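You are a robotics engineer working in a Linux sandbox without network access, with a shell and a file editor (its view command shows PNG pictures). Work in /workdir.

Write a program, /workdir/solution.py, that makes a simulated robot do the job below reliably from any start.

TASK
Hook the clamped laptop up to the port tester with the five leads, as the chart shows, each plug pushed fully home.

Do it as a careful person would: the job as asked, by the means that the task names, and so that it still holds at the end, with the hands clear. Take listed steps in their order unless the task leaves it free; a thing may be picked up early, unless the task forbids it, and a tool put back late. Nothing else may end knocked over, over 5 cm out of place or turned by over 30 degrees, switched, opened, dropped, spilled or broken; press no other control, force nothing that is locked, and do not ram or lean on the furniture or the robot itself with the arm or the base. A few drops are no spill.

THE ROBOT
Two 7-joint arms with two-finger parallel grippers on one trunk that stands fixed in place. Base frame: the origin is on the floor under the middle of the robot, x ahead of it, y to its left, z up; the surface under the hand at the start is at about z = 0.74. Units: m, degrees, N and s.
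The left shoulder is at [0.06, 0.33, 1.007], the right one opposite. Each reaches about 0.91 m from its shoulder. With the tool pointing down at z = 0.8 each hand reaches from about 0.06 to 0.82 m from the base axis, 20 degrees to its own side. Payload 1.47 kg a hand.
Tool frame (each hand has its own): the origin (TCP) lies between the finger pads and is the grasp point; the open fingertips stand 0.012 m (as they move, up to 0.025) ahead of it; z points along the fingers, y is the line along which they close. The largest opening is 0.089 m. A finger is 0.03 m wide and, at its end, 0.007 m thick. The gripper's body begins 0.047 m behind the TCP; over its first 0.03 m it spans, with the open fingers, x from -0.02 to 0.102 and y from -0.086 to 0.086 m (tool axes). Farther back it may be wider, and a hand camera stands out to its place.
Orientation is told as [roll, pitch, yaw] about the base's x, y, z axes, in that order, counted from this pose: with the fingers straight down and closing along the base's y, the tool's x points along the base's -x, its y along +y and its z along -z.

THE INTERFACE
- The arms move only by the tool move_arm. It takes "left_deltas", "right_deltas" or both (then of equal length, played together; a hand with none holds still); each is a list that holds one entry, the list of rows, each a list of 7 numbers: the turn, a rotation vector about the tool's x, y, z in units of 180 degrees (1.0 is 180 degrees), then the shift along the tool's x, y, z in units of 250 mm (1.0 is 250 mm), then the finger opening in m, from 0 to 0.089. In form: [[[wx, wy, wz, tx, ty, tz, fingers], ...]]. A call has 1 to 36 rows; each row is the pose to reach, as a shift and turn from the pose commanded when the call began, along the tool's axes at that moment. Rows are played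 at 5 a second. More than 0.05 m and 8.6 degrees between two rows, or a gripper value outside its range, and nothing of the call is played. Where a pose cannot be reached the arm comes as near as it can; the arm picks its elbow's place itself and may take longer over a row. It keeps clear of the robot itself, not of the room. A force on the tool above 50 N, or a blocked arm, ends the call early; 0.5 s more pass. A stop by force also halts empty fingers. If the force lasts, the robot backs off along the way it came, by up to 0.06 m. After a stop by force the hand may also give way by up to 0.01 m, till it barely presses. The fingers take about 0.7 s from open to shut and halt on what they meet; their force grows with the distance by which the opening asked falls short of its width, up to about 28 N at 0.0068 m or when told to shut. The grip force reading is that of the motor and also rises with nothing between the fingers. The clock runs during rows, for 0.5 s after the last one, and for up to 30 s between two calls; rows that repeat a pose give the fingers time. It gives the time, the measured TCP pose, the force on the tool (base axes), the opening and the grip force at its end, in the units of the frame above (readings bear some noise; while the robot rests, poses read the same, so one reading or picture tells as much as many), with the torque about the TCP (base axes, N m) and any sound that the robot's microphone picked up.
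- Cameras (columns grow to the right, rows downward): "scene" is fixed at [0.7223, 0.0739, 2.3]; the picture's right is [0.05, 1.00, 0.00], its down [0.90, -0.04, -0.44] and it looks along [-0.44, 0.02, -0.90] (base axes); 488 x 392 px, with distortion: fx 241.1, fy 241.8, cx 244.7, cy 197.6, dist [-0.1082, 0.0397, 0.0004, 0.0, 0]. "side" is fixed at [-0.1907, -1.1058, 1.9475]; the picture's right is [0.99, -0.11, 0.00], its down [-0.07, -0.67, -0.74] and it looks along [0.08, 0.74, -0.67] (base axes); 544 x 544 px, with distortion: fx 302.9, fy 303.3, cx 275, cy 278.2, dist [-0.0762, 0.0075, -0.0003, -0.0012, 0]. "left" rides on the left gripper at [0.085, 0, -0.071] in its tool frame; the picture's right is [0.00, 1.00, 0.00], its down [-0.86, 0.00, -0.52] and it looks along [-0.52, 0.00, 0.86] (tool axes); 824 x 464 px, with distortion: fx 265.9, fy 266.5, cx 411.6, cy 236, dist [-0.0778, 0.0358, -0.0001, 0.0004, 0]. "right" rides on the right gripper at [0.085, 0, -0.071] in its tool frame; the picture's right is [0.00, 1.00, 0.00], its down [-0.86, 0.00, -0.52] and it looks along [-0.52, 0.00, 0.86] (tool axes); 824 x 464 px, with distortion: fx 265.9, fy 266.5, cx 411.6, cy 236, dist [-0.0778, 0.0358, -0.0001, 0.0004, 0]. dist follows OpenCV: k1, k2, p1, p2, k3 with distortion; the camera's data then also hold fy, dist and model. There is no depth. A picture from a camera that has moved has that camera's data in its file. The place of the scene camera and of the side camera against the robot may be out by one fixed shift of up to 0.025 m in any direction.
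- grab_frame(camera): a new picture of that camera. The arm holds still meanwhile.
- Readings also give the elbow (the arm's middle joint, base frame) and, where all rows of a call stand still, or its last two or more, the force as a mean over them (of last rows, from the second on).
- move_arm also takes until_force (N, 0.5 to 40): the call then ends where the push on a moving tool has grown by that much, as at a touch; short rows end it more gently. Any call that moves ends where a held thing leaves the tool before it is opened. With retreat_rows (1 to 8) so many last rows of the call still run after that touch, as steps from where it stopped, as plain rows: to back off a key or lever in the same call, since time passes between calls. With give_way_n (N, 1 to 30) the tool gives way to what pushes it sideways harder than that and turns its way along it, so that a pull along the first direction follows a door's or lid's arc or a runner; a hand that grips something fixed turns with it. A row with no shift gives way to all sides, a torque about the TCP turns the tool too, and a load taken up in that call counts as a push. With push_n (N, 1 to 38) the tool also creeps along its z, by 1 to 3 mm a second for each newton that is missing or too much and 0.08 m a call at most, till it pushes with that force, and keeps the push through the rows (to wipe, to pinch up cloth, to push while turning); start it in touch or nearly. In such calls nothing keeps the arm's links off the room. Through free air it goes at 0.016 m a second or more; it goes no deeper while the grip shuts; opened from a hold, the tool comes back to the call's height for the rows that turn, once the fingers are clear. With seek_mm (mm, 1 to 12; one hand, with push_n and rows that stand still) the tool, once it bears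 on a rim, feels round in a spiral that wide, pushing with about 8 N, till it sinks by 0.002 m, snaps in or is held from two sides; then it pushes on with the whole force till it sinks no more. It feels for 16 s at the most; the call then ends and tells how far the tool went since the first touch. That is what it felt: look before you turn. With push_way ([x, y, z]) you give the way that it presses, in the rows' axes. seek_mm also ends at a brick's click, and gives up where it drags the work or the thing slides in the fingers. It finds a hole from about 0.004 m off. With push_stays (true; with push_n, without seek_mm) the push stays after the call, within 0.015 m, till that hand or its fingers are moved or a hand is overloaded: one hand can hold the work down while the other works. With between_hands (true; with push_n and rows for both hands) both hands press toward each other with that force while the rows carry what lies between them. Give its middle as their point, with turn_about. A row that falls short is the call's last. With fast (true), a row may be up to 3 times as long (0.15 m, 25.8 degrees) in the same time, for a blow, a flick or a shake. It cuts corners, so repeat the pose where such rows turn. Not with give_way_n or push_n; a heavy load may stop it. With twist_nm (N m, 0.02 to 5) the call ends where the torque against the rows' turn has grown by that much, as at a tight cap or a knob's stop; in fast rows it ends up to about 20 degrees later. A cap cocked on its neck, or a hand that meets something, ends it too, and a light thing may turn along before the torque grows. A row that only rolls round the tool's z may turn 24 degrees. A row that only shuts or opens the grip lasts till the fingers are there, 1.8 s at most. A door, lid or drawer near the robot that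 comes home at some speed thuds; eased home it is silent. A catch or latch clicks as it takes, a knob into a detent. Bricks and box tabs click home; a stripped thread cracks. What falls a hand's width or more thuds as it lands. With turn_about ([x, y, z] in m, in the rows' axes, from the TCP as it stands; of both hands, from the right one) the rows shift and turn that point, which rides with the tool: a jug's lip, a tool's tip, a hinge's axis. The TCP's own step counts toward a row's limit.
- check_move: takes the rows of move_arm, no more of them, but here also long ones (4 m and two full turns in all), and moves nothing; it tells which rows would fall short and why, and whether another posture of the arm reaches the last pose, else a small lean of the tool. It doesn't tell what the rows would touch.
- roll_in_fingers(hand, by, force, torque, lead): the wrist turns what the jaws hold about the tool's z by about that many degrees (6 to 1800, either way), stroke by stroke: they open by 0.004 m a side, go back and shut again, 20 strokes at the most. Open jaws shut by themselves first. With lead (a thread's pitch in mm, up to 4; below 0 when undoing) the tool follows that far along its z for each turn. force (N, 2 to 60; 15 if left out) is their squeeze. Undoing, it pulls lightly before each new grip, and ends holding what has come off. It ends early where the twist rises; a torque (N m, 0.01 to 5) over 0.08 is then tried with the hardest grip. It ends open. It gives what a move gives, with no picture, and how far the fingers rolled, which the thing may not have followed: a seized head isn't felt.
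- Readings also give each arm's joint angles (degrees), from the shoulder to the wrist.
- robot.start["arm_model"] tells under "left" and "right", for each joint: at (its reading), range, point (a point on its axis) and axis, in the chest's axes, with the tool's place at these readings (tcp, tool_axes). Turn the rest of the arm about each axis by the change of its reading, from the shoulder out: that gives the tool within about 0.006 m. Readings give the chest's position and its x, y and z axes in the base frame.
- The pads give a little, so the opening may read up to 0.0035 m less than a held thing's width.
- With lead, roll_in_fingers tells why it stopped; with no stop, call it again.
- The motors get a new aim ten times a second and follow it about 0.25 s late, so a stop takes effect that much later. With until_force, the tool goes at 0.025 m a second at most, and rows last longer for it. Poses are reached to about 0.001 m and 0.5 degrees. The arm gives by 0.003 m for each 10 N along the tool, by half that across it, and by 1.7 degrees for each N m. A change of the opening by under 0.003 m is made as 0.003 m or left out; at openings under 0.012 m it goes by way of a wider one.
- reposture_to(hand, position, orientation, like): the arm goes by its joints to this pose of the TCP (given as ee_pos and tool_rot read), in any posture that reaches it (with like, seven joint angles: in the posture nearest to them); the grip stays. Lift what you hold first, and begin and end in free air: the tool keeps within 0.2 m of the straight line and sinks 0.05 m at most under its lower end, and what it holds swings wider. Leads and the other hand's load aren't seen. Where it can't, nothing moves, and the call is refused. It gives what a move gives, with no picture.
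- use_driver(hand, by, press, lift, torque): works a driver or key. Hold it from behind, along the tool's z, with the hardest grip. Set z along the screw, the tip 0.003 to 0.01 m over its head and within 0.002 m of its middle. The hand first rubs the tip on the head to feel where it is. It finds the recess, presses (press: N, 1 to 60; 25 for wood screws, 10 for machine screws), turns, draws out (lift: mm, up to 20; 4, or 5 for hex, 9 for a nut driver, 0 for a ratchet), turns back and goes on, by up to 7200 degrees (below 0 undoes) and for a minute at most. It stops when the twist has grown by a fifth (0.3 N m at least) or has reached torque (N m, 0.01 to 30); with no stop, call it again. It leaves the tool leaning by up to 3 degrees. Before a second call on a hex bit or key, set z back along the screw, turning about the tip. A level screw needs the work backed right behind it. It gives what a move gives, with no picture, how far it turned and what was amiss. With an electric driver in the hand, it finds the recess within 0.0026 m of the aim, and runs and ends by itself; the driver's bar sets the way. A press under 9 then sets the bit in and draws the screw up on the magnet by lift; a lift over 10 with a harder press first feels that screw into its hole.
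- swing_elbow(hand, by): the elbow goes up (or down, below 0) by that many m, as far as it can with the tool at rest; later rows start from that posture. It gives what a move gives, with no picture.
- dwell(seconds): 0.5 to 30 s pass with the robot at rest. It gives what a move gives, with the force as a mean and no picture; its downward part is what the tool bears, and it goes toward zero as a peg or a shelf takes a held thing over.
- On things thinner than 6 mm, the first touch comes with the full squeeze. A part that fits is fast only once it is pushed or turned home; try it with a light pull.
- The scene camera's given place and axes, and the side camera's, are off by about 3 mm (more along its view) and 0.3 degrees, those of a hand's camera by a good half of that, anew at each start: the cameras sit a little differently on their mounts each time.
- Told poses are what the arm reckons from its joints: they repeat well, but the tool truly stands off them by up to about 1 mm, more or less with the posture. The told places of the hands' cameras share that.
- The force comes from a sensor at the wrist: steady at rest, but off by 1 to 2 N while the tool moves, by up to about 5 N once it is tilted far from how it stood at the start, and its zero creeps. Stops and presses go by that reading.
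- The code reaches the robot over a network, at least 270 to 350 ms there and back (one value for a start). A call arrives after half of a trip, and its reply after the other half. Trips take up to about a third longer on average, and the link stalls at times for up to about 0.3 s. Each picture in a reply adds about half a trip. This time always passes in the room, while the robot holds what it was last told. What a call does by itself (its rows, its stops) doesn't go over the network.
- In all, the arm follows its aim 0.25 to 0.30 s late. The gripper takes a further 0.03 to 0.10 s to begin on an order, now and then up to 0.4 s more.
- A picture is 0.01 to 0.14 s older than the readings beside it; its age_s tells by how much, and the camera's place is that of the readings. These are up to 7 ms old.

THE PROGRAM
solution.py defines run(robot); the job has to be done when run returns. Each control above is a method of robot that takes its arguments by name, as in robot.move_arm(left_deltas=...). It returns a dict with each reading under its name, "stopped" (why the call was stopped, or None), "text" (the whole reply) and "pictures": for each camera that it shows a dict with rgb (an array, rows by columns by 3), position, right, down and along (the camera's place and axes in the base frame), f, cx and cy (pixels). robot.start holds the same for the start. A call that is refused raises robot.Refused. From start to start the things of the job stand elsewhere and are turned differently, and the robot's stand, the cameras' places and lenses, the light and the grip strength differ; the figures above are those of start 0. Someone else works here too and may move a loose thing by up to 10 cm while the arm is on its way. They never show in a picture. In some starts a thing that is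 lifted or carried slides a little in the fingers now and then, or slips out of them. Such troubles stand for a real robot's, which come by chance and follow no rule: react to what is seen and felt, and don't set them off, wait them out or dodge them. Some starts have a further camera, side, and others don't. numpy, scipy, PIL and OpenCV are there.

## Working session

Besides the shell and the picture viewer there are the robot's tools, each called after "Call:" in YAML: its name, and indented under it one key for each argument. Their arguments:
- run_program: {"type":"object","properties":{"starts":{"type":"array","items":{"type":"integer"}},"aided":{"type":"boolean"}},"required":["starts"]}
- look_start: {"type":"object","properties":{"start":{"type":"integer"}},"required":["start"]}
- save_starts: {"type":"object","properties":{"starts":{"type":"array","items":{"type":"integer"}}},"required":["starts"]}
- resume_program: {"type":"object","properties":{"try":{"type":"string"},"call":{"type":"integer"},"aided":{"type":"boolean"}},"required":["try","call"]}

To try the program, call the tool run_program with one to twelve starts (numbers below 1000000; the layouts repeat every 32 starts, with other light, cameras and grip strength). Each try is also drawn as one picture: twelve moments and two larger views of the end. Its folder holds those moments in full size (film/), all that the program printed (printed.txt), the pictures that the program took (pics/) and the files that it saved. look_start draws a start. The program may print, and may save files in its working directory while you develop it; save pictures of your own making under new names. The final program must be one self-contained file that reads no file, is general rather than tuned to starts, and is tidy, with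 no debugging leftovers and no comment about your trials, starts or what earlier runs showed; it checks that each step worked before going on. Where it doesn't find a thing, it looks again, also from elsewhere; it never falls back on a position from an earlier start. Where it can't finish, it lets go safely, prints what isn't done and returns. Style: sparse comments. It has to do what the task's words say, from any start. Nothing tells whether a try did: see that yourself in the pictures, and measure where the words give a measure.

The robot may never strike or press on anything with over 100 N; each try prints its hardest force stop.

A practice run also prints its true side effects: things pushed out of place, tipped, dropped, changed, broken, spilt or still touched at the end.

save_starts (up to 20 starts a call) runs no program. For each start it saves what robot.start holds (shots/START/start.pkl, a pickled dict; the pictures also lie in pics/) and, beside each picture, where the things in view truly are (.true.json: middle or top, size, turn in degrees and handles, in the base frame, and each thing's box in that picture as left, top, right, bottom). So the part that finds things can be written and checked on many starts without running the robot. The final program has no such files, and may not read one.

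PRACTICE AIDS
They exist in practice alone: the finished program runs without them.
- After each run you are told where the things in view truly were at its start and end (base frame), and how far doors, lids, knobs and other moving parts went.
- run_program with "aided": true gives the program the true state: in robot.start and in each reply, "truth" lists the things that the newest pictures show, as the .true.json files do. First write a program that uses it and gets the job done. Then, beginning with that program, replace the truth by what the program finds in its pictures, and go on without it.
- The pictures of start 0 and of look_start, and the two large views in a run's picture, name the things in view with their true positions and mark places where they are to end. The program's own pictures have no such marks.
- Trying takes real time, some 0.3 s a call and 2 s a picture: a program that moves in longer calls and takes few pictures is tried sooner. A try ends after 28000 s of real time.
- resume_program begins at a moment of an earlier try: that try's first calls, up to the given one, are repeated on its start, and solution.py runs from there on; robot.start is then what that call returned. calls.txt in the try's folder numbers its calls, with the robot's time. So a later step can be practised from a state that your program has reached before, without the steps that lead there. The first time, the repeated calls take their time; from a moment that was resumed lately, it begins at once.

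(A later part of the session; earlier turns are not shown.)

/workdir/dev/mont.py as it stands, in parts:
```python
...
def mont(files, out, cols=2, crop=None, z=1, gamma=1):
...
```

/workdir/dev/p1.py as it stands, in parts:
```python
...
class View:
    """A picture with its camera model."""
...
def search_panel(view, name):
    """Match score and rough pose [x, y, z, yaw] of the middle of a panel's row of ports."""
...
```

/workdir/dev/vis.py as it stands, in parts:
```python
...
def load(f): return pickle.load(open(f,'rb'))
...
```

```bash
cd /workdir; ls; ls dev runs shots v | head -150; cat dev/base.py; cat dev/p1.py; cat dev/vis.py; cat dev/mont.py
```

```text
dev
pics
runs
shots
solution.py
start0
v
dev:
base.py
mont.py
p1.py
vis.py

runs:
002_start0
003_start0
004_start0
005_start0
006_start0
007_start0
008_start0

shots:
0
1
10
11
12
13
14
15
2
3
4
5
6
7
8
9

v:
a.png
b.png
m0.png
m1.png
import numpy as np, cv2, pickle
from scipy.spatial.transform import Rotation as Rot
np.set_printoptions(precision=4,suppress=True)
R0 = np.diag([-1.0, 1.0, -1.0])

def rpy(roll=0, pitch=0, yaw=0):
    return Rot.from_euler('xyz', [roll, pitch, yaw], degrees=True).as_matrix() @ R0

class Bot:
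    def __init__(s, robot):
        s.r = robot
        s.last = robot.start
        s.grip = {h: (0.0 if s.last[h+'_grasp_force']>10 else min(0.089, s.last[h + '_opening'])) for h in ('left', 'right')}
        s.cmd = {h: s.pose(h) for h in s.grip}
    def pose(s, h):
        return np.array(s.last[h + '_ee_pos'], float), rpy(*s.last[h + '_tool_rot'])
    def go(s, h, p=None, R=None, g=None, step=0.04, turn=7.0, hold=0, **kw):
        p0, Ra = s.cmd[h]
        p = p0 if p is None else np.array(p, float)
        R = Ra if R is None else R
        if g is not None: s.grip[h] = g
        w = Rot.from_matrix(Ra.T @ R).as_rotvec(degrees=True)
        d = Ra.T @ (p - p0)
        n = int(max(1, np.ceil(np.linalg.norm(d) / step), np.ceil(np.linalg.norm(w) / turn)))
        if n + hold > 36:
            s.go(h, p0 + (p - p0) / 2, Ra @ Rot.from_rotvec(w / 2, degrees=True).as_matrix(), None, step, turn, **kw)
            return s.go(h, p, R, None, step, turn, hold, **kw)
        rows = [[*(w * k / n / 180), *(d * k / n / 0.25), s.grip[h]] for k in range(1, n + 1)]
        rows += [rows[-1]] * hold
        rows = [[float(v) for v in r] for r in rows]
        s.last = r = s.r.move_arm(**{h + '_deltas': [rows]}, **kw)
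        m, Rm = s.pose(h)
        if r['stopped'] and np.linalg.norm(d) > 1e-6:
            t = np.clip((m - p0) @ (p - p0) / ((p - p0) @ (p - p0)), 0, 1)
            s.cmd[h] = (p0 + t * (p - p0), Ra @ Rot.from_rotvec(w * t, degrees=True).as_matrix())
        elif 'out of reach' in r['text']:
            s.cmd[h] = (m, Rm)
        else:
            s.cmd[h] = (p, R)
        return s.last
    def snap(s, cam, name):
        r = s.r.grab_frame(camera=cam)
        pic = r['pictures'][cam]
        pickle.dump({'pic': pic, 'state': {k: v for k, v in s.last.items() if k != 'pictures'}, 'truth': r.get('truth'), 'keys': list(r)}, open(f'{name}.pkl', 'wb'))
        cv2.imwrite(f'{name}.png', np.ascontiguousarray(pic['rgb'][::-1, ::-1, ::-1]))
        return pic

def show(tag, r, h):
    print(tag, r['clock'], r[h+'_ee_pos'], r[h+'_tool_rot'], 'F', r[h+'_force'], 'M', r[h+'_moment'], r[h+'_opening'], r[h+'_grasp_force'], '|', (r['stopped'] or '')[:70])
    std = ('clock','left_','right_','chest','left joints','right joints','stopped in')
    for l in r['text'].split('\n'):
        if not l.startswith(std): print('    |', l)

TZ=0.74
def tool(pt, yaw, pitch, lift=0.0008):
    R=rpy(0,pitch,yaw)
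    tip=np.array([pt[0],pt[1],TZ+lift+0.014*abs(np.sin(np.radians(pitch)))])
    return tip-0.0258*R[:,2],R
def grab(b,h,pt,yaw,pitch,g):
    p,R=tool(pt,yaw,pitch)
    b.go(h,p+[0,0,0.08],R,g=g)
    b.go(h,p+[0,0,0.01],R)
    r=b.go(h,p,R,step=0.004,until_force=4); show('down',r,h)
    r=b.go(h,g=0); show('grip',r,h)
    return b.pose(h)
def plug(c,yaw,tip):
    a=np.radians(yaw); u=np.array([np.cos(a),np.sin(a)])
    return np.array(c)+u*((0.038+tip)/2-tip-0.017)
def over(b,h,name,y):
    b.go(h,b.pose(h)[0]+[0,0,0.05])
    b.go(h,[0.45,y,0.98],rpy(),g=0.089)
    b.snap(h,name)

def both(b, tl, tr, step=0.02, turn=6.0):
    T={'left':tl,'right':tr}; D={}
    for h,(p,R) in T.items():
        p0,Ra=b.cmd[h]
        D[h]=(Rot.from_matrix(Ra.T @ R).as_rotvec(degrees=True), Ra.T @ (np.array(p) - p0))
    n=int(max(max(np.ceil(np.linalg.norm(d)/step),np.ceil(np.linalg.norm(w)/turn),1) for w,d in D.values()))
    kw={h+'_deltas':[[[float(v) for v in [*(w*k/n/180),*(d*k/n/0.25),b.grip[h]]] for k in range(1,n+1)]] for h,(w,d) in D.items()}
    b.last=b.r.move_arm(**kw)
    for h,(p,R) in T.items(): b.cmd[h]=(np.array(p,float),R)
    return b.last
import cv2
import numpy as np
from scipy import ndimage, optimize
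from scipy.spatial.transform import Rotation

TABLE = 0.74
PORT_HEIGHT = 0.042
PORT_PITCH = 0.033
UP = np.array([0.0, 0.0, 1.0])

# Front panels in mm: label, label width, label height, port width, port height (0: round).
PANELS = {
    'laptop': dict(half=103.5, low=-10.5, high=16.5, label_at=11.5, ink=-1, ports=[
        ('DC IN', 22, 5.7, 6.5, 0), ('LAN', 17, 5.7, 13, 9), ('VIDEO', 25, 5.7, 15.2, 5.7),
        ('USB', 16.8, 5.7, 13.2, 5.7), ('PHONES', 26, 4.2, 4.5, 0), ('MIC', 14.5, 5.7, 4.5, 0)]),
    'tester': dict(half=122, low=-14, high=27, label_at=15.8, ink=1, ports=[
        ('12 V', 17.3, 6, 6.5, 0), ('19 V', 17, 6, 6.5, 0), ('LAN', 17.2, 6, 13, 9), ('VIDEO', 25.3, 6, 15.2, 5.7),
        ('USB A', 25.3, 6, 13.2, 5.7), ('USB B', 25.5, 6, 13.2, 5.7), ('LINE IN', 26, 5.4, 4.5, 0)]),
}


def heading(yaw):
    a = np.radians(yaw)
    return np.array([np.cos(a), np.sin(a), 0.0]), np.array([-np.sin(a), np.cos(a), 0.0])


class View:
    """A picture with its camera model."""

    def __init__(self, pic, shift=(0, 0, 0)):
        self.rgb = np.asarray(pic['rgb'], np.float32)
        u, _, vt = np.linalg.svd(np.array([pic['right'], pic['down'], pic['along']], float))
        self.axes = u @ vt
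        self.origin = np.array(pic['position'], float) + np.asarray(shift) @ self.axes
        self.focal = np.array([pic['f'], pic.get('fy', pic['f'])])
        self.centre = np.array([pic['cx'], pic['cy']])
        self.dist = np.array(pic.get('dist', [0] * 5), float)

    def project(self, points):
        q = (np.asarray(points, float) - self.origin) @ self.axes.T
        x, y = (q[..., i] / np.maximum(q[..., 2], 1e-4) for i in (0, 1))
        k1, k2, p1, p2, k3 = self.dist
        r = np.minimum(x * x + y * y, 5.0)
        s = 1 + r * (k1 + r * (k2 + r * k3))
        xy = [x * s + 2 * p1 * x * y + p2 * (r + 2 * x * x), y * s + p1 * (r + 2 * y * y) + 2 * p2 * x * y]
        return np.stack(xy, -1) * self.focal + self.centre

    def sample(self, points, image=None):
        uv = np.clip(self.project(points), -9999, 9999).astype(np.float32)
        image = self.rgb if image is None else image
        return cv2.remap(image, uv[..., 0], uv[..., 1], cv2.INTER_LINEAR, borderMode=cv2.BORDER_REPLICATE)


def panel_layers(name, res):
    """Drawings of a panel's labels, port rims and port holes, and their pixels' places (m)."""
    panel, k = PANELS[name], 10
    half = panel['half'] - 4
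    size = (int((panel['high'] - panel['low']) * k), int(2 * half * k))
    layers = np.zeros((3,) + size, np.uint8)
    for i, (text, tw, th, pw, ph) in enumerate(panel['ports']):
        cx = int((half + (i - (len(panel['ports']) - 1) / 2) * PORT_PITCH * 1000) * k)
        cy = int(panel['high'] * k)
        word = np.zeros((200, 900), np.uint8)
        cv2.putText(word, text, (20, 140), cv2.FONT_HERSHEY_SIMPLEX, 4, 255, 16)
        x, y, w, h = cv2.boundingRect(word)
        word = cv2.resize(word[y:y + h, x:x + w], (int(tw * k), int(th * k)), interpolation=cv2.INTER_AREA)
        y, x = cy - int((panel['label_at'] + th / 2) * k), cx - word.shape[1] // 2
        layers[0, y:y + word.shape[0], x:x + word.shape[1]] = word
        for layer, grow in ((1, 0.7), (2, 0)):
            a, b = int((pw / 2 + grow) * k), int((ph / 2 + grow) * k)
            if ph:
                layers[layer, cy - b:cy + b, cx - a:cx + a] = 255
            else:
                cv2.circle(layers[layer], (cx, cy), a, 255, -1)
    layers[1] -= layers[2]
    h, w = (round(s / k / 1000 / res) for s in size)
    across = (half - (np.arange(w) + 0.5) * size[1] / k / w) / 1000
    up = (panel['high'] - (np.arange(h) + 0.5) * size[0] / k / h) / 1000
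    return [cv2.resize(l.astype(np.float32) / 255, (w, h), interpolation=cv2.INTER_AREA) for l in layers], across, up


def panel_grid(pose, across, up):
    return pose[:3] + across[None, :, None] * heading(pose[3])[1] + up[:, None, None] * UP


def band(image, fine, coarse):
    return cv2.GaussianBlur(image, (0, 0), fine) - cv2.GaussianBlur(image, (0, 0), coarse)


def search_panel(view, name):
    """Match score and rough pose [x, y, z, yaw] of the middle of a panel's row of ports."""
    res = 0.0015
    (words, rims, holes), across, up = panel_layers(name, res)
    drawing = PANELS[name]['ink'] * words + 0.2 * rims - (0.1 if PANELS[name]['ink'] > 0 else 1) * holes
    pattern = band(cv2.GaussianBlur(drawing, (0, 0), 0.8), 1, 5)
    grey = np.sqrt(view.rgb.mean(2))
    wide = np.arange(0.6, -0.6, across[1] - across[0])
    best = (-1, None)
    for yaw in (0, -5, 5, -10, 10):
        for x in np.arange(0.5, 0.92, 0.003):
            pose = np.array([x, 0, TABLE + PORT_HEIGHT, yaw])
            strip = band(view.sample(panel_grid(pose, wide, up), grey), 1, 5)
            scores = cv2.matchTemplate(strip, pattern, cv2.TM_CCOEFF_NORMED)[0]
            i = int(scores.argmax())
            if scores[i] > best[0]:
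                pose[:3] += (wide[i] - across[0]) * heading(yaw)[1]
                best = (float(scores[i]), pose)
    return best


def fit_panel(view, name, pose):
    """Refines a panel's pose from a near view; gives the explained share of the picture and the pose."""
    layers, across, up = panel_layers(name, 0.0005)
    grey = view.rgb.mean(2)
    slot = np.round(across / PORT_PITCH + (len(PANELS[name]['ports']) - 1) / 2)
    scale = np.array([0.001, 0.001, 0.001, 0.3])
    for fine in (6, 3, 1.5):
        basis = [band(cv2.GaussianBlur(l * (slot == i), (0, 0), 1), fine, 4 * fine)[::2, ::2].ravel()
                 for l in layers for i in range(len(PANELS[name]['ports']))]
        q = np.linalg.qr(np.array(basis).T)[0]

        def rest(step):
            seen = band(view.sample(panel_grid(pose + step * scale, across, up), grey), fine, 4 * fine)
            seen = seen[::2, ::2].ravel().astype(float)
            seen /= np.linalg.norm(seen) + 1e-9
            return seen - q @ (q.T @ seen)

        for _ in range(6):
            slope = np.stack([(rest(e) - rest(-e)) / 0.6 for e in 0.3 * np.eye(4)], 1)
            step = -np.linalg.lstsq(slope, rest(np.zeros(4)), rcond=None)[0]
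            pose = pose + np.clip(step, -3, 3) * scale
    return 1 - float(np.sum(rest(np.zeros(4)) ** 2)), pose
import numpy as np, cv2, pickle
from scipy.optimize import least_squares
def load(f): return pickle.load(open(f,'rb'))
def axes(p):
    A=np.array([p['right'],p['down'],p['along']],float)
    u,_,vt=np.linalg.svd(A); return u@vt
def proj(p,P):
    q=(np.asarray(P,float)-p['position'])@axes(p).T
    z=np.maximum(q[...,2],1e-4)
    x,y=q[...,0]/z,q[...,1]/z
    k1,k2,p1,p2,k3=p['dist']; r=x*x+y*y
    s=1+r*(k1+r*(k2+r*k3))
    return np.stack([p['f']*(x*s+2*p1*x*y+p2*(r+2*x*x))+p['cx'],p['fy']*(y*s+p1*(r+2*y*y)+2*p2*x*y)+p['cy']],-1)
def ray(p,uv):
    uv=np.asarray(uv,float)
    K=np.array([[p['f'],0,p['cx']],[0,p['fy'],p['cy']],[0,0,1]])
    n=cv2.undistortPointsIter(uv.reshape(-1,1,2),K,np.array(p['dist'],float),None,None,(3,40,1e-9)).reshape(uv.shape)
    d=np.concatenate([n,np.ones(n.shape[:-1]+(1,))],-1)@axes(p)
    return d/np.linalg.norm(d,axis=-1,keepdims=True)
def flip(uv): return np.array([823,463])-np.asarray(uv,float)
def tri(ps,uvs):
    A=np.zeros((3,3));b=np.zeros(3)
    for p,uv in zip(ps,uvs):
        d=ray(p,uv);M=np.eye(3)-np.outer(d,d);A+=M;b+=M@p['position']
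    P=np.linalg.solve(A,b)
    return P,[np.round(proj(p,P)-uv,1) for p,uv in zip(ps,uvs)]
def rect(p,o,u,v,w,h,res):
    a,b=np.meshgrid((np.arange(w)-(w-1)/2)*res,(np.arange(h)-(h-1)/2)*res)
    P=np.asarray(o)+a[...,None]*np.asarray(u)+b[...,None]*np.asarray(v)
    m=proj(p,P).astype(np.float32)
    return cv2.remap(p['rgb'],m[...,0],m[...,1],cv2.INTER_CUBIC)
import cv2, numpy as np, sys
def mont(files, out, cols=2, crop=None, z=1, gamma=1):
    ims=[]
    for f in files:
        im=cv2.imread(f) if isinstance(f,str) else f
        if crop: im=im[crop[1]:crop[3],crop[0]:crop[2]]
        if z!=1: im=cv2.resize(im,None,fx=z,fy=z,interpolation=cv2.INTER_CUBIC)
        if gamma!=1: im=(255*(im/255.)**gamma).astype(np.uint8)
        im=im.copy()
        if isinstance(f,str): cv2.putText(im,f.split('/')[-1],(3,im.shape[0]-5),0,0.45,(0,255,255),1)
        ims.append(im)
    H=max(i.shape[0] for i in ims); W=max(i.shape[1] for i in ims)
    ims=[cv2.copyMakeBorder(i,0,H-i.shape[0],0,W-i.shape[1],0) for i in ims]
    while len(ims)%cols: ims.append(np.zeros_like(ims[0]))
    cv2.imwrite(out,np.vstack([np.hstack(ims[i:i+cols]) for i in range(0,len(ims),cols)]))
```

```bash
cd /workdir; cat solution.py | sed -n 60,260p; cat runs/008_start0/printed.txt | head -100
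```

```text
    p,R=tool(pt,yaw,pitch)
    b.go(h,p+[0,0,0.08],R,g=g)
    b.go(h,p+[0,0,0.01],R)
    r=b.go(h,p,R,step=0.004,until_force=4); show('down',r,h)
    r=b.go(h,g=0); show('grip',r,h)
    return b.pose(h)
def plug(c,yaw,tip):
    a=np.radians(yaw); u=np.array([np.cos(a),np.sin(a)])
    return np.array(c)+u*((0.038+tip)/2-tip-0.017)
def over(b,h,name,y):
    b.go(h,b.pose(h)[0]+[0,0,0.05])
    b.go(h,[0.45,y,0.98],rpy(),g=0.089)
    b.snap(h,name)

def both(b, tl, tr, step=0.02, turn=6.0):
    T={'left':tl,'right':tr}; D={}
    for h,(p,R) in T.items():
        p0,Ra=b.cmd[h]
        D[h]=(Rot.from_matrix(Ra.T @ R).as_rotvec(degrees=True), Ra.T @ (np.array(p) - p0))
    n=int(max(max(np.ceil(np.linalg.norm(d)/step),np.ceil(np.linalg.norm(w)/turn),1) for w,d in D.values()))
    kw={h+'_deltas':[[[float(v) for v in [*(w*k/n/180),*(d*k/n/0.25),b.grip[h]]] for k in range(1,n+1)]] for h,(w,d) in D.items()}
    b.last=b.r.move_arm(**kw)
    for h,(p,R) in T.items(): b.cmd[h]=(np.array(p,float),R)
    return b.last

def truth(b,cam,name,near):
    r=b.r.grab_frame(camera=cam)
    T=[t for t in r['truth'] if t['name']==name+' plug']
    t=min(T,key=lambda t:np.linalg.norm(np.array(t['centre'][:2])-near))
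    print(t)
    return t['centre'][:2], (t['yaw']+90+180)%360-180

def lead(b,name,cl,cr,yaw,w,hh,tip,yl,yr):
    R=rpy(0,-15,0)
    pl,Rl=grab(b,'left',plug(cl,yaw,tip),yaw,-15,w+0.012)
    dl=pl[2]-(TZ+hh/2)
    b.go('left',pl+[-0.01,0,0.04],step=0.02)
    b.go('left',pl+[-0.02,0.14,0.06],R,step=0.02)
    b.go('right',[cr[0]-0.03,cr[1]-0.03,0.86],R)
    b.snap('right',name+'_second')
    cr,yaw=truth(b,'right',name,cr)
    pr,Rr=grab(b,'right',plug(cr,yaw,tip),yaw,-15,w+0.012)
    dr=pr[2]-(TZ+hh/2)
    b.go('right',pr+[-0.01,0,0.06],R,step=0.02)
    x=0.635-0.017-0.0258*R[0,2]
    H={'left':np.array([x,yl,0.782+dl]),'right':np.array([x,yr,0.782+dr])}
    r=both(b,(H['left']+[-0.04,0,0.04],R),(H['right']+[-0.04,0,0.04],R)); show('both',r,'left'); show('both',r,'right')
    r=both(b,(H['left']+[-tip-0.004,0,0],R),(H['right']+[-tip-0.004,0,0],R)); show('both',r,'left'); show('both',r,'right')
    for h in H:
        b.snap(h,name+'_front_'+h)
        r=b.go(h,H[h]+[0.016,0,0],R,step=0.0016,until_force=26); show('push',r,h)
        print(np.round((b.pose(h)[0]-H[h])*1000,1))
        b.go(h,g=w+0.008)
        b.go(h,b.cmd[h][0]+[-0.005,0,0.07])
    both(b,([0.45,0.2,0.98],rpy(0,10,0)),([0.45,-0.2,0.98],rpy(0,10,0)),step=0.04)
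    b.snap('left',name+'_top')
    b.go('right',[0.50,-0.33,0.82],rpy(0,-25,60),g=0.089)
    b.snap('right',name+'_side')
    b.go('right',[0.45,-0.3,0.95],rpy())

def run(robot):
    b = Bot(robot)
    b.go('right', [0.45, -0.30, 0.98], rpy())
    lead(b,'video',(0.514,0.007),(0.523,-0.047),-7,0.021,0.012,0.009,0.177,-0.1507)
    lead(b,'sound',(0.586,-0.115),(0.588,-0.173),3,0.011,0.011,0.014,0.111,-0.2497)
down 7.1 [0.5051, 0.0084, 0.7703] [0.0, -15.0, -7.0] F [-0.1, 0.4, 1.0] M [-0.03, -0.01, 0.0] 0.0328 0.0 | stopped in row 3 (left hand): the force on the tool changed by as much
grip 8.5 [0.5049, 0.0084, 0.7701] [0.0, -15.0, -7.0] F [-0.2, -0.1, 0.0] M [0.01, -0.06, 0.0] 0.0213 27.6 | 
{'name': 'video plug', 'centre': [0.523, -0.047, 0.746], 'size': [0.021, 0.012, 0.047], 'yaw': -97.0, 'tilt': 90, 'foot_top_z': [0.74, 0.752]}
down 19.6 [0.5142, -0.0458, 0.7697] [-0.1, -14.8, -7.0] F [-0.2, -0.5, 0.1] M [0.08, -0.03, 0.02] 0.0328 0.0 | 
grip 20.9 [0.5142, -0.0458, 0.7699] [-0.1, -14.8, -7.0] F [-0.3, -0.4, 0.2] M [0.06, -0.03, 0.02] 0.0213 28.3 | 
both 24.9 [0.5714, 0.1773, 0.8463] [0.2, -14.9, -0.1] F [-0.1, -0.1, -0.2] M [0.0, -0.02, 0.0] 0.0213 28.4 | 
both 24.9 [0.5716, -0.1512, 0.8461] [0.0, -15.0, -0.2] F [0.1, -0.6, -0.1] M [0.08, 0.03, 0.01] 0.0207 28.0 | 
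both 27.1 [0.598, 0.1768, 0.8063] [0.3, -14.9, -0.1] F [0.1, -0.1, -0.2] M [0.02, 0.02, 0.01] 0.0213 27.7 | 
both 27.1 [0.5984, -0.1509, 0.8064] [-0.1, -15.0, -0.1] F [-0.2, -0.5, -0.3] M [0.08, -0.03, 0.02] 0.0207 28.1 | 
push 31.8 [0.6115, 0.1769, 0.8065] [0.6, -14.4, -0.1] F [-4.8, 1.3, 2.9] M [0.01, -0.03, 0.04] 0.0207 28.0 | stopped in row 17 (left hand): the force on the tool changed by as muc
    | heard: snap
[ 0.2 -0.1  0.4]
push 39.6 [0.6119, -0.1503, 0.8058] [-0.4, -14.2, -0.2] F [-3.5, -1.1, 0.3] M [0.09, 0.02, 0.0] 0.0207 28.3 | stopped in row 18 (right hand): the force on the tool changed by as mu
    | heard: snap
[ 0.6  0.4 -0.1]
down 56.2 [0.5746, -0.1158, 0.7692] [0.0, -14.8, 3.1] F [-0.2, 0.6, 1.1] M [-0.07, 0.03, -0.02] 0.0227 0.0 | 
grip 57.5 [0.5745, -0.1157, 0.7692] [0.0, -14.8, 3.1] F [-0.1, 0.4, 0.3] M [-0.05, 0.0, -0.01] 0.0112 28.4 | 
{'name': 'sound plug', 'centre': [0.589, -0.173, 0.745], 'size': [0.011, 0.011, 0.052], 'yaw': -97.0, 'tilt': 90, 'foot_top_z': [0.74, 0.751]}
down 68.5 [0.5768, -0.1726, 0.7689] [-0.3, -14.8, -6.5] F [-0.2, -0.6, -0.1] M [0.08, -0.04, 0.03] 0.0232 0.1 | 
    | heard: pop
grip 69.7 [0.577, -0.1725, 0.7689] [-0.3, -14.8, -7.1] F [-0.3, -0.5, -0.1] M [0.08, -0.03, 0.02] 0.0112 27.5 | 
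both 73.3 [0.5713, 0.1106, 0.8455] [-0.1, -14.9, 0.2] F [0.0, -0.4, -0.5] M [0.05, -0.01, 0.0] 0.0109 27.8 | 
both 73.3 [0.5708, -0.25, 0.8456] [-0.4, -14.9, 0.2] F [0.0, -0.6, -0.2] M [0.08, -0.01, 0.02] 0.0112 27.5 | 
both 74.8 [0.5934, 0.1107, 0.8062] [-0.1, -15.0, 0.2] F [0.3, -0.1, 0.2] M [0.0, 0.05, 0.01] 0.0109 27.8 | 
both 74.8 [0.5936, -0.2504, 0.8054] [-0.5, -14.9, 0.2] F [-0.4, -0.2, -0.3] M [0.06, -0.05, 0.01] 0.0112 27.9 | 
push 80.1 [0.6119, 0.1109, 0.8056] [0.5, -14.4, 0.1] F [-3.8, 1.0, 1.4] M [0.0, 0.02, 0.02] 0.0112 27.9 | stopped in row 20 (left hand): the force on the tool changed by as muc
    | heard: snap
[ 0.6 -0.1 -0.1]
push 88.4 [0.6099, -0.2492, 0.8054] [-0.8, -14.1, 0.4] F [-3.7, -0.8, 0.3] M [0.11, 0.01, 0.01] 0.0109 27.7 | stopped in row 19 (right hand): the force on the tool changed by as mu
    | heard: snap
[-1.4  0.5 -0. ]
```

```bash
cd /workdir; ls runs/008_start0 runs/007_start0 shots/3 shots/3/pics; cat shots/3/pics/000_scene.true.json | head -80; python3 -c "
import pickle
s=pickle.load(open('shots/3/start.pkl','rb'))
print(s.keys())
print(s['arm_model'])
print(s['text'])
"
```

```text
runs/007_start0:
calls.txt
data_after.pkl
data_after.png
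data_front.pkl
data_front.png
data_home.pkl
data_home.png
film
film.png
l.pkl
l.png
pics
power_after.pkl
power_after.png
power_front.pkl
power_front.png
power_home.pkl
power_home.png
printed.txt
r.pkl
r.png
solution.py
sound_after.pkl
sound_after.png
sound_front.pkl
sound_front.png
sound_home.pkl
sound_home.png
video_after.pkl
video_after.png
video_front.pkl
video_front.png
video_home.pkl
video_home.png

runs/008_start0:
calls.txt
film
film.png
pics
printed.txt
solution.py
sound_front_left.pkl
sound_front_left.png
sound_front_right.pkl
sound_front_right.png
sound_second.pkl
sound_second.png
sound_side.pkl
sound_side.png
sound_top.pkl
sound_top.png
video_front_left.pkl
video_front_left.png
video_front_right.pkl
video_front_right.png
video_second.pkl
video_second.png
video_side.pkl
video_side.png
video_top.pkl
video_top.png

shots/3:
pics
start.pkl

shots/3/pics:
000_left.json
000_left.png
000_left.true.json
000_right.json
000_right.png
000_right.true.json
000_scene.json
000_scene.png
000_scene.true.json
000_side.json
000_side.png
000_side.true.json
{"time_s": 0.0, "things": [{"name": "power lead", "centre": [0.474, 0.041, 0.743], "corners": [[0.381, 0.034, 0.742], [0.391, -0.005, 0.742], [0.592, 0.045, 0.746], [0.573, 0.102, 0.746]], "top_z": 0.747, "box": [272, 228, 311, 246]}, {"name": "power plug", "centre": [0.594, 0.106, 0.746], "size": [0.012, 0.012, 0.048], "yaw": -79.0, "tilt": 90, "foot_top_z": [0.74, 0.752]}, {"name": "power plug", "centre": [0.613, 0.051, 0.746], "size": [0.012, 0.012, 0.048], "yaw": -74.0, "tilt": 90, "foot_top_z": [0.74, 0.752]}, {"name": "network lead", "centre": [0.491, -0.351, 0.743], "corners": [[0.399, -0.337, 0.742], [0.4, -0.381, 0.742], [0.606, -0.365, 0.747], [0.598, -0.307, 0.747]], "top_z": 0.748, "box": [232, 280, 274, 309]}, {"name":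 "network plug", "centre": [0.621, -0.304, 0.747], "size": [0.016, 0.014, 0.051], "yaw": -82.0, "tilt": 90, "foot_top_z": [0.74, 0.754], "box": [274, 298, 284, 305]}, {"name": "network plug", "centre": [0.629, -0.362, 0.747], "size": [0.016, 0.014, 0.051], "yaw": -82.0, "tilt": 90, "foot_top_z": [0.74, 0.754], "box": [269, 308, 279, 315]}, {"name": "video lead", "centre": [0.45, 0.034, 0.745], "corners": [[0.373, 0.086, 0.743], [0.506, -0.065, 0.746], [0.555, -0.024, 0.746], [0.4, 0.115, 0.742]], "top_z": 0.747, "box": [278, 219, 297, 252]}, {"name": "video plug", "centre": [0.572, -0.038, 0.746], "size": [0.021, 0.012, 0.047], "yaw": -131.0, "tilt": 90, "foot_top_z": [0.74, 0.752], "box": [296, 251, 301, 259]}, {"name": "video plug", "centre": [0.523, -0.079, 0.746], "size": [0.021, 0.012, 0.047], "yaw": -129.0, "tilt": 90, "foot_top_z": [0.74, 0.752], "box": [284, 252, 289, 260]}, {"name": "data lead", "centre": [0.508, 0.296, 0.743], "corners": [[0.424, 0.329, 0.742], [0.58, 0.206, 0.745], [0.615, 0.252, 0.745], [0.443, 0.365, 0.742]], "top_z": 0.746, "box": [307, 196, 331, 225]}, {"name": "data plug", "centre": [0.632, 0.239, 0.745], "size": [0.017, 0.011, 0.047], "yaw": -127.0, "tilt": 90, "foot_top_z": [0.74, 0.751], "box": [330, 222, 335, 229]}, {"name": "data plug", "centre": [0.598, 0.193, 0.745], "size": [0.017, 0.011, 0.047], "yaw": -127.0, "tilt": 90, "foot_top_z": [0.74, 0.751]}, {"name": "sound lead", "centre": [0.473, -0.153, 0.743], "corners": [[0.378, -0.155, 0.742], [0.58, -0.201, 0.745], [0.589, -0.144, 0.745], [0.387, -0.116, 0.742]], "top_z": 0.746, "box": [254, 248, 291, 280]}, {"name": "sound plug", "centre": [0.613, -0.148, 0.745], "size": [0.011, 0.011, 0.052], "yaw": -100.0, "tilt": 90, "foot_top_z": [0.74, 0.751]}, {"name": "sound plug", "centre":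 [0.603, -0.205, 0.745], "size": [0.011, 0.011, 0.052], "yaw": -100.0, "tilt": 90, "foot_top_z": [0.74, 0.751]}]}dict_keys(['stopped', 'text', 'clock', 'left_ee_pos', 'left_tool_rot', 'left_force', 'left_moment', 'left_opening', 'left_grasp_force', 'left_joint angles', 'left_elbow', 'right_ee_pos', 'right_tool_rot', 'right_force', 'right_moment', 'right_opening', 'right_grasp_force', 'right_joint angles', 'right_elbow', 'chest position', 'chest axes', 'pictures', 'arm_model'])
{'left': {'at': [39.94, -12.78, -1.39, 111.8, -0.34, 80.94, -141.42], 'range': [[-175.0, 175.0], [-116.0, 118.0], [-175.0, 175.0], [-3.0, 181.0], [-175.0, 175.0], [-95.0, 178.0], [-175.0, 175.0]], 'point': [[0.06, 0.33, 0.0], [0.06, 0.33, 0.0], [0.0103, 0.3716, 0.2857], [0.0504, 0.3397, 0.2974], [0.3244, 0.1213, 0.3202], [0.3244, 0.1213, 0.3202], [0.3838, 0.0738, 0.2232]], 'axis': [[0.0, 0.0, -1.0], [0.642, 0.7667, 0.0], [0.1695, -0.142, -0.9752], [0.6237, 0.7817, -0.0054], [-0.7715, 0.6166, 0.1569], [0.6244, 0.7811, 0.0005], [-0.0007, 0.0, 1.0]], 'slides': [False, False, False, False, False, False, False], 'tcp': [0.3839, 0.0738, 0.0734], 'tool_axes': [[-1.0, 0.0011, -0.0007], [0.0011, 1.0, 0.0], [0.0007, 0.0, -1.0]]}, 'right': {'at': [77.2, -37.72, -42.72, 119.09, -24.54, 90.45, -139.16], 'range': [[-175.0, 175.0], [-116.0, 118.0], [-175.0, 175.0], [-3.0, 181.0], [-175.0, 175.0], [-95.0, 178.0], [-175.0, 175.0]], 'point': [[0.06, -0.33, 0.0], [0.06, -0.33, 0.0], [0.0203, -0.5048, 0.2318], [0.0618, -0.483, 0.2554], [0.3415, -0.2837, 0.3287], [0.3415, -0.2837, 0.3287], [0.399, -0.234, 0.2317]], 'axis': [[0.0, 0.0, 1.0], [-0.9751, 0.2216, 0.0], [-0.1356, -0.5967, 0.791], [-0.5976, 0.686, 0.4151], [0.7565, 0.6539, 0.0083], [-0.6539, 0.7565, -0.0003], [0.0006, 0.0001, -1.0]], 'slides': [False, False,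 False, False, False, False, False], 'tcp': [0.3991, -0.234, 0.0819], 'tool_axes': [[-1.0, 0.0, -0.0006], [0.0, 1.0, 0.0001], [0.0006, 0.0001, -1.0]]}}
clock: 0.0
left_ee_pos: [0.3838, 0.0741, 1.0805]
left_tool_rot: [0.0, 0.0, 0.0]
left_force: [0.0, 0.0, 0.0]
left_moment: [0.0, 0.0, 0.0]
left_opening: 0.0888
left_grasp_force: 0.0
left_joint angles: [39.9, -12.8, -1.4, 111.8, -0.3, 80.9, -141.4]
left_elbow: [0.05, 0.3399, 1.3039]
right_ee_pos: [0.3992, -0.2338, 1.0889]
right_tool_rot: [0.0, 0.0, 0.0]
right_force: [0.0, 0.0, 0.0]
right_moment: [0.0, 0.0, 0.0]
right_opening: 0.0888
right_grasp_force: 0.1
right_joint angles: [77.2, -37.7, -42.7, 119.1, -24.5, 90.4, -139.2]
right_elbow: [0.0619, -0.483, 1.262]
chest position: [-0.0, 0.0002, 1.0071]
chest axes: [[1.0, 0.0004, 0.0], [-0.0004, 1.0, 0.0], [0.0, 0.0, 1.0]]
```

View /workdir/start0/pics/000_left.png

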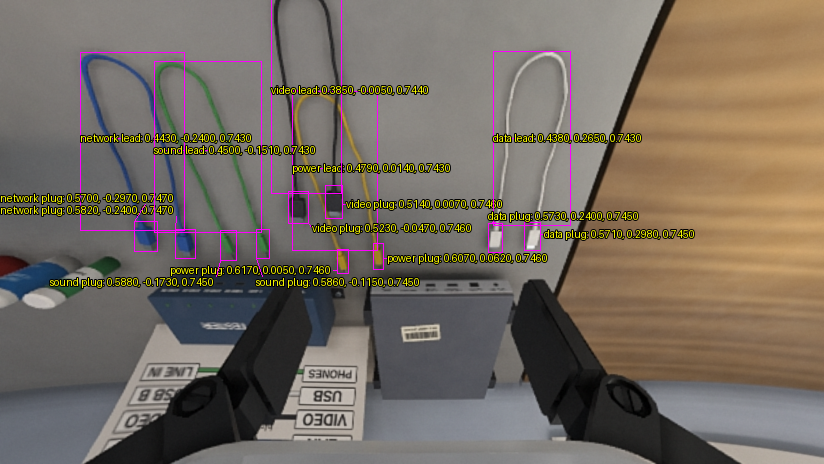

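View /workdir/runs/008_start0/sound_top.png

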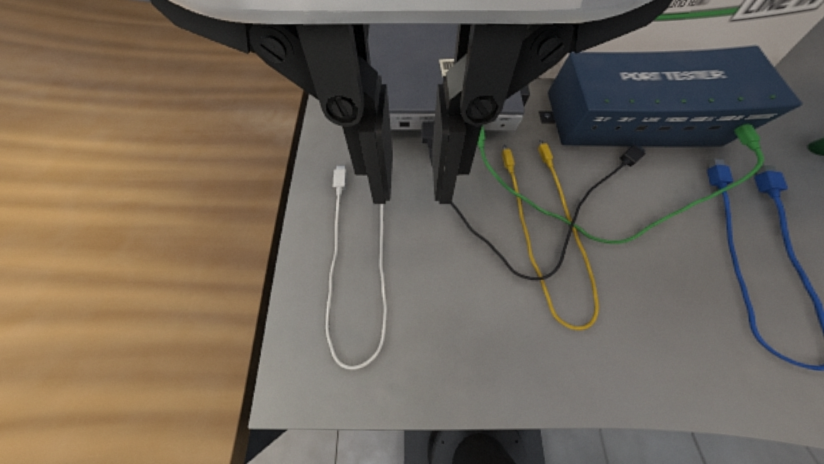

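```bash
cd /workdir; cat > dev/lay.py <<'EOF'
import sys; sys.path.insert(0,'dev')
from p1 import *
import pickle, json, vis, mont
ims=[]
for n in range(16):
    s=pickle.load(open(f'shots/{n}/start.pkl','rb'))
    sc,L=search_panel(View(s['pictures']['left']),'laptop')
    fx=L[0]; cy=L[1]-0.155
    im=np.full((300,600,3),140,np.uint8)
    def P(x,y): return (int(300-(y-cy)*600),int(30+(fx-x)*600))
    cv2.rectangle(im,P(fx+0.05,cy+0.155+0.1035),P(fx,cy+0.155-0.1035),(90,90,90),-1)
    cv2.rectangle(im,P(fx+0.05,cy-0.155+0.122),P(fx,cy-0.155-0.122),(120,70,30),-1)
    cv2.line(im,P(fx-0.355,1),P(fx-0.355,-1),(0,0,0),1)
    cv2.line(im,P(fx,0),P(0,0),(0,0,255),1)
    T={}
    for cam in s['pictures']:
        for t in json.load(open(f'shots/{n}/pics/000_{cam}.true.json'))['things']:
            T[(t['name'],tuple(t['centre']))]=t
    col=dict(power=(0,200,255),network=(255,80,0),video=(0,0,0),data=(255,255,255),sound=(0,170,0))
    for t in T.values():
        k=t['name'].split()[0]
        if k not in col: 
            cv2.circle(im,P(*t['centre'][:2]),5,(0,0,255),-1); continue
        if 'corners' in t:
            cv2.polylines(im,[np.array([P(*c[:2]) for c in t['corners']])],True,col[k],1)
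        else:
            a=np.radians(t['yaw']+90); u=np.array([np.cos(a),np.sin(a)]); c=np.array(t['centre'][:2])
            cv2.line(im,P(*(c-0.02*u)),P(*(c+0.02*u)),col[k],int(t['size'][0]*600))
    cv2.putText(im,f'{n} fx={fx:.3f} cy={cy:.3f}',(3,295),0,0.5,(0,255,255),1)
    ims.append(im)
mont.mont(ims,'v/a.png',3)
EOF
python3 dev/lay.py
```

```text
(no output)
```

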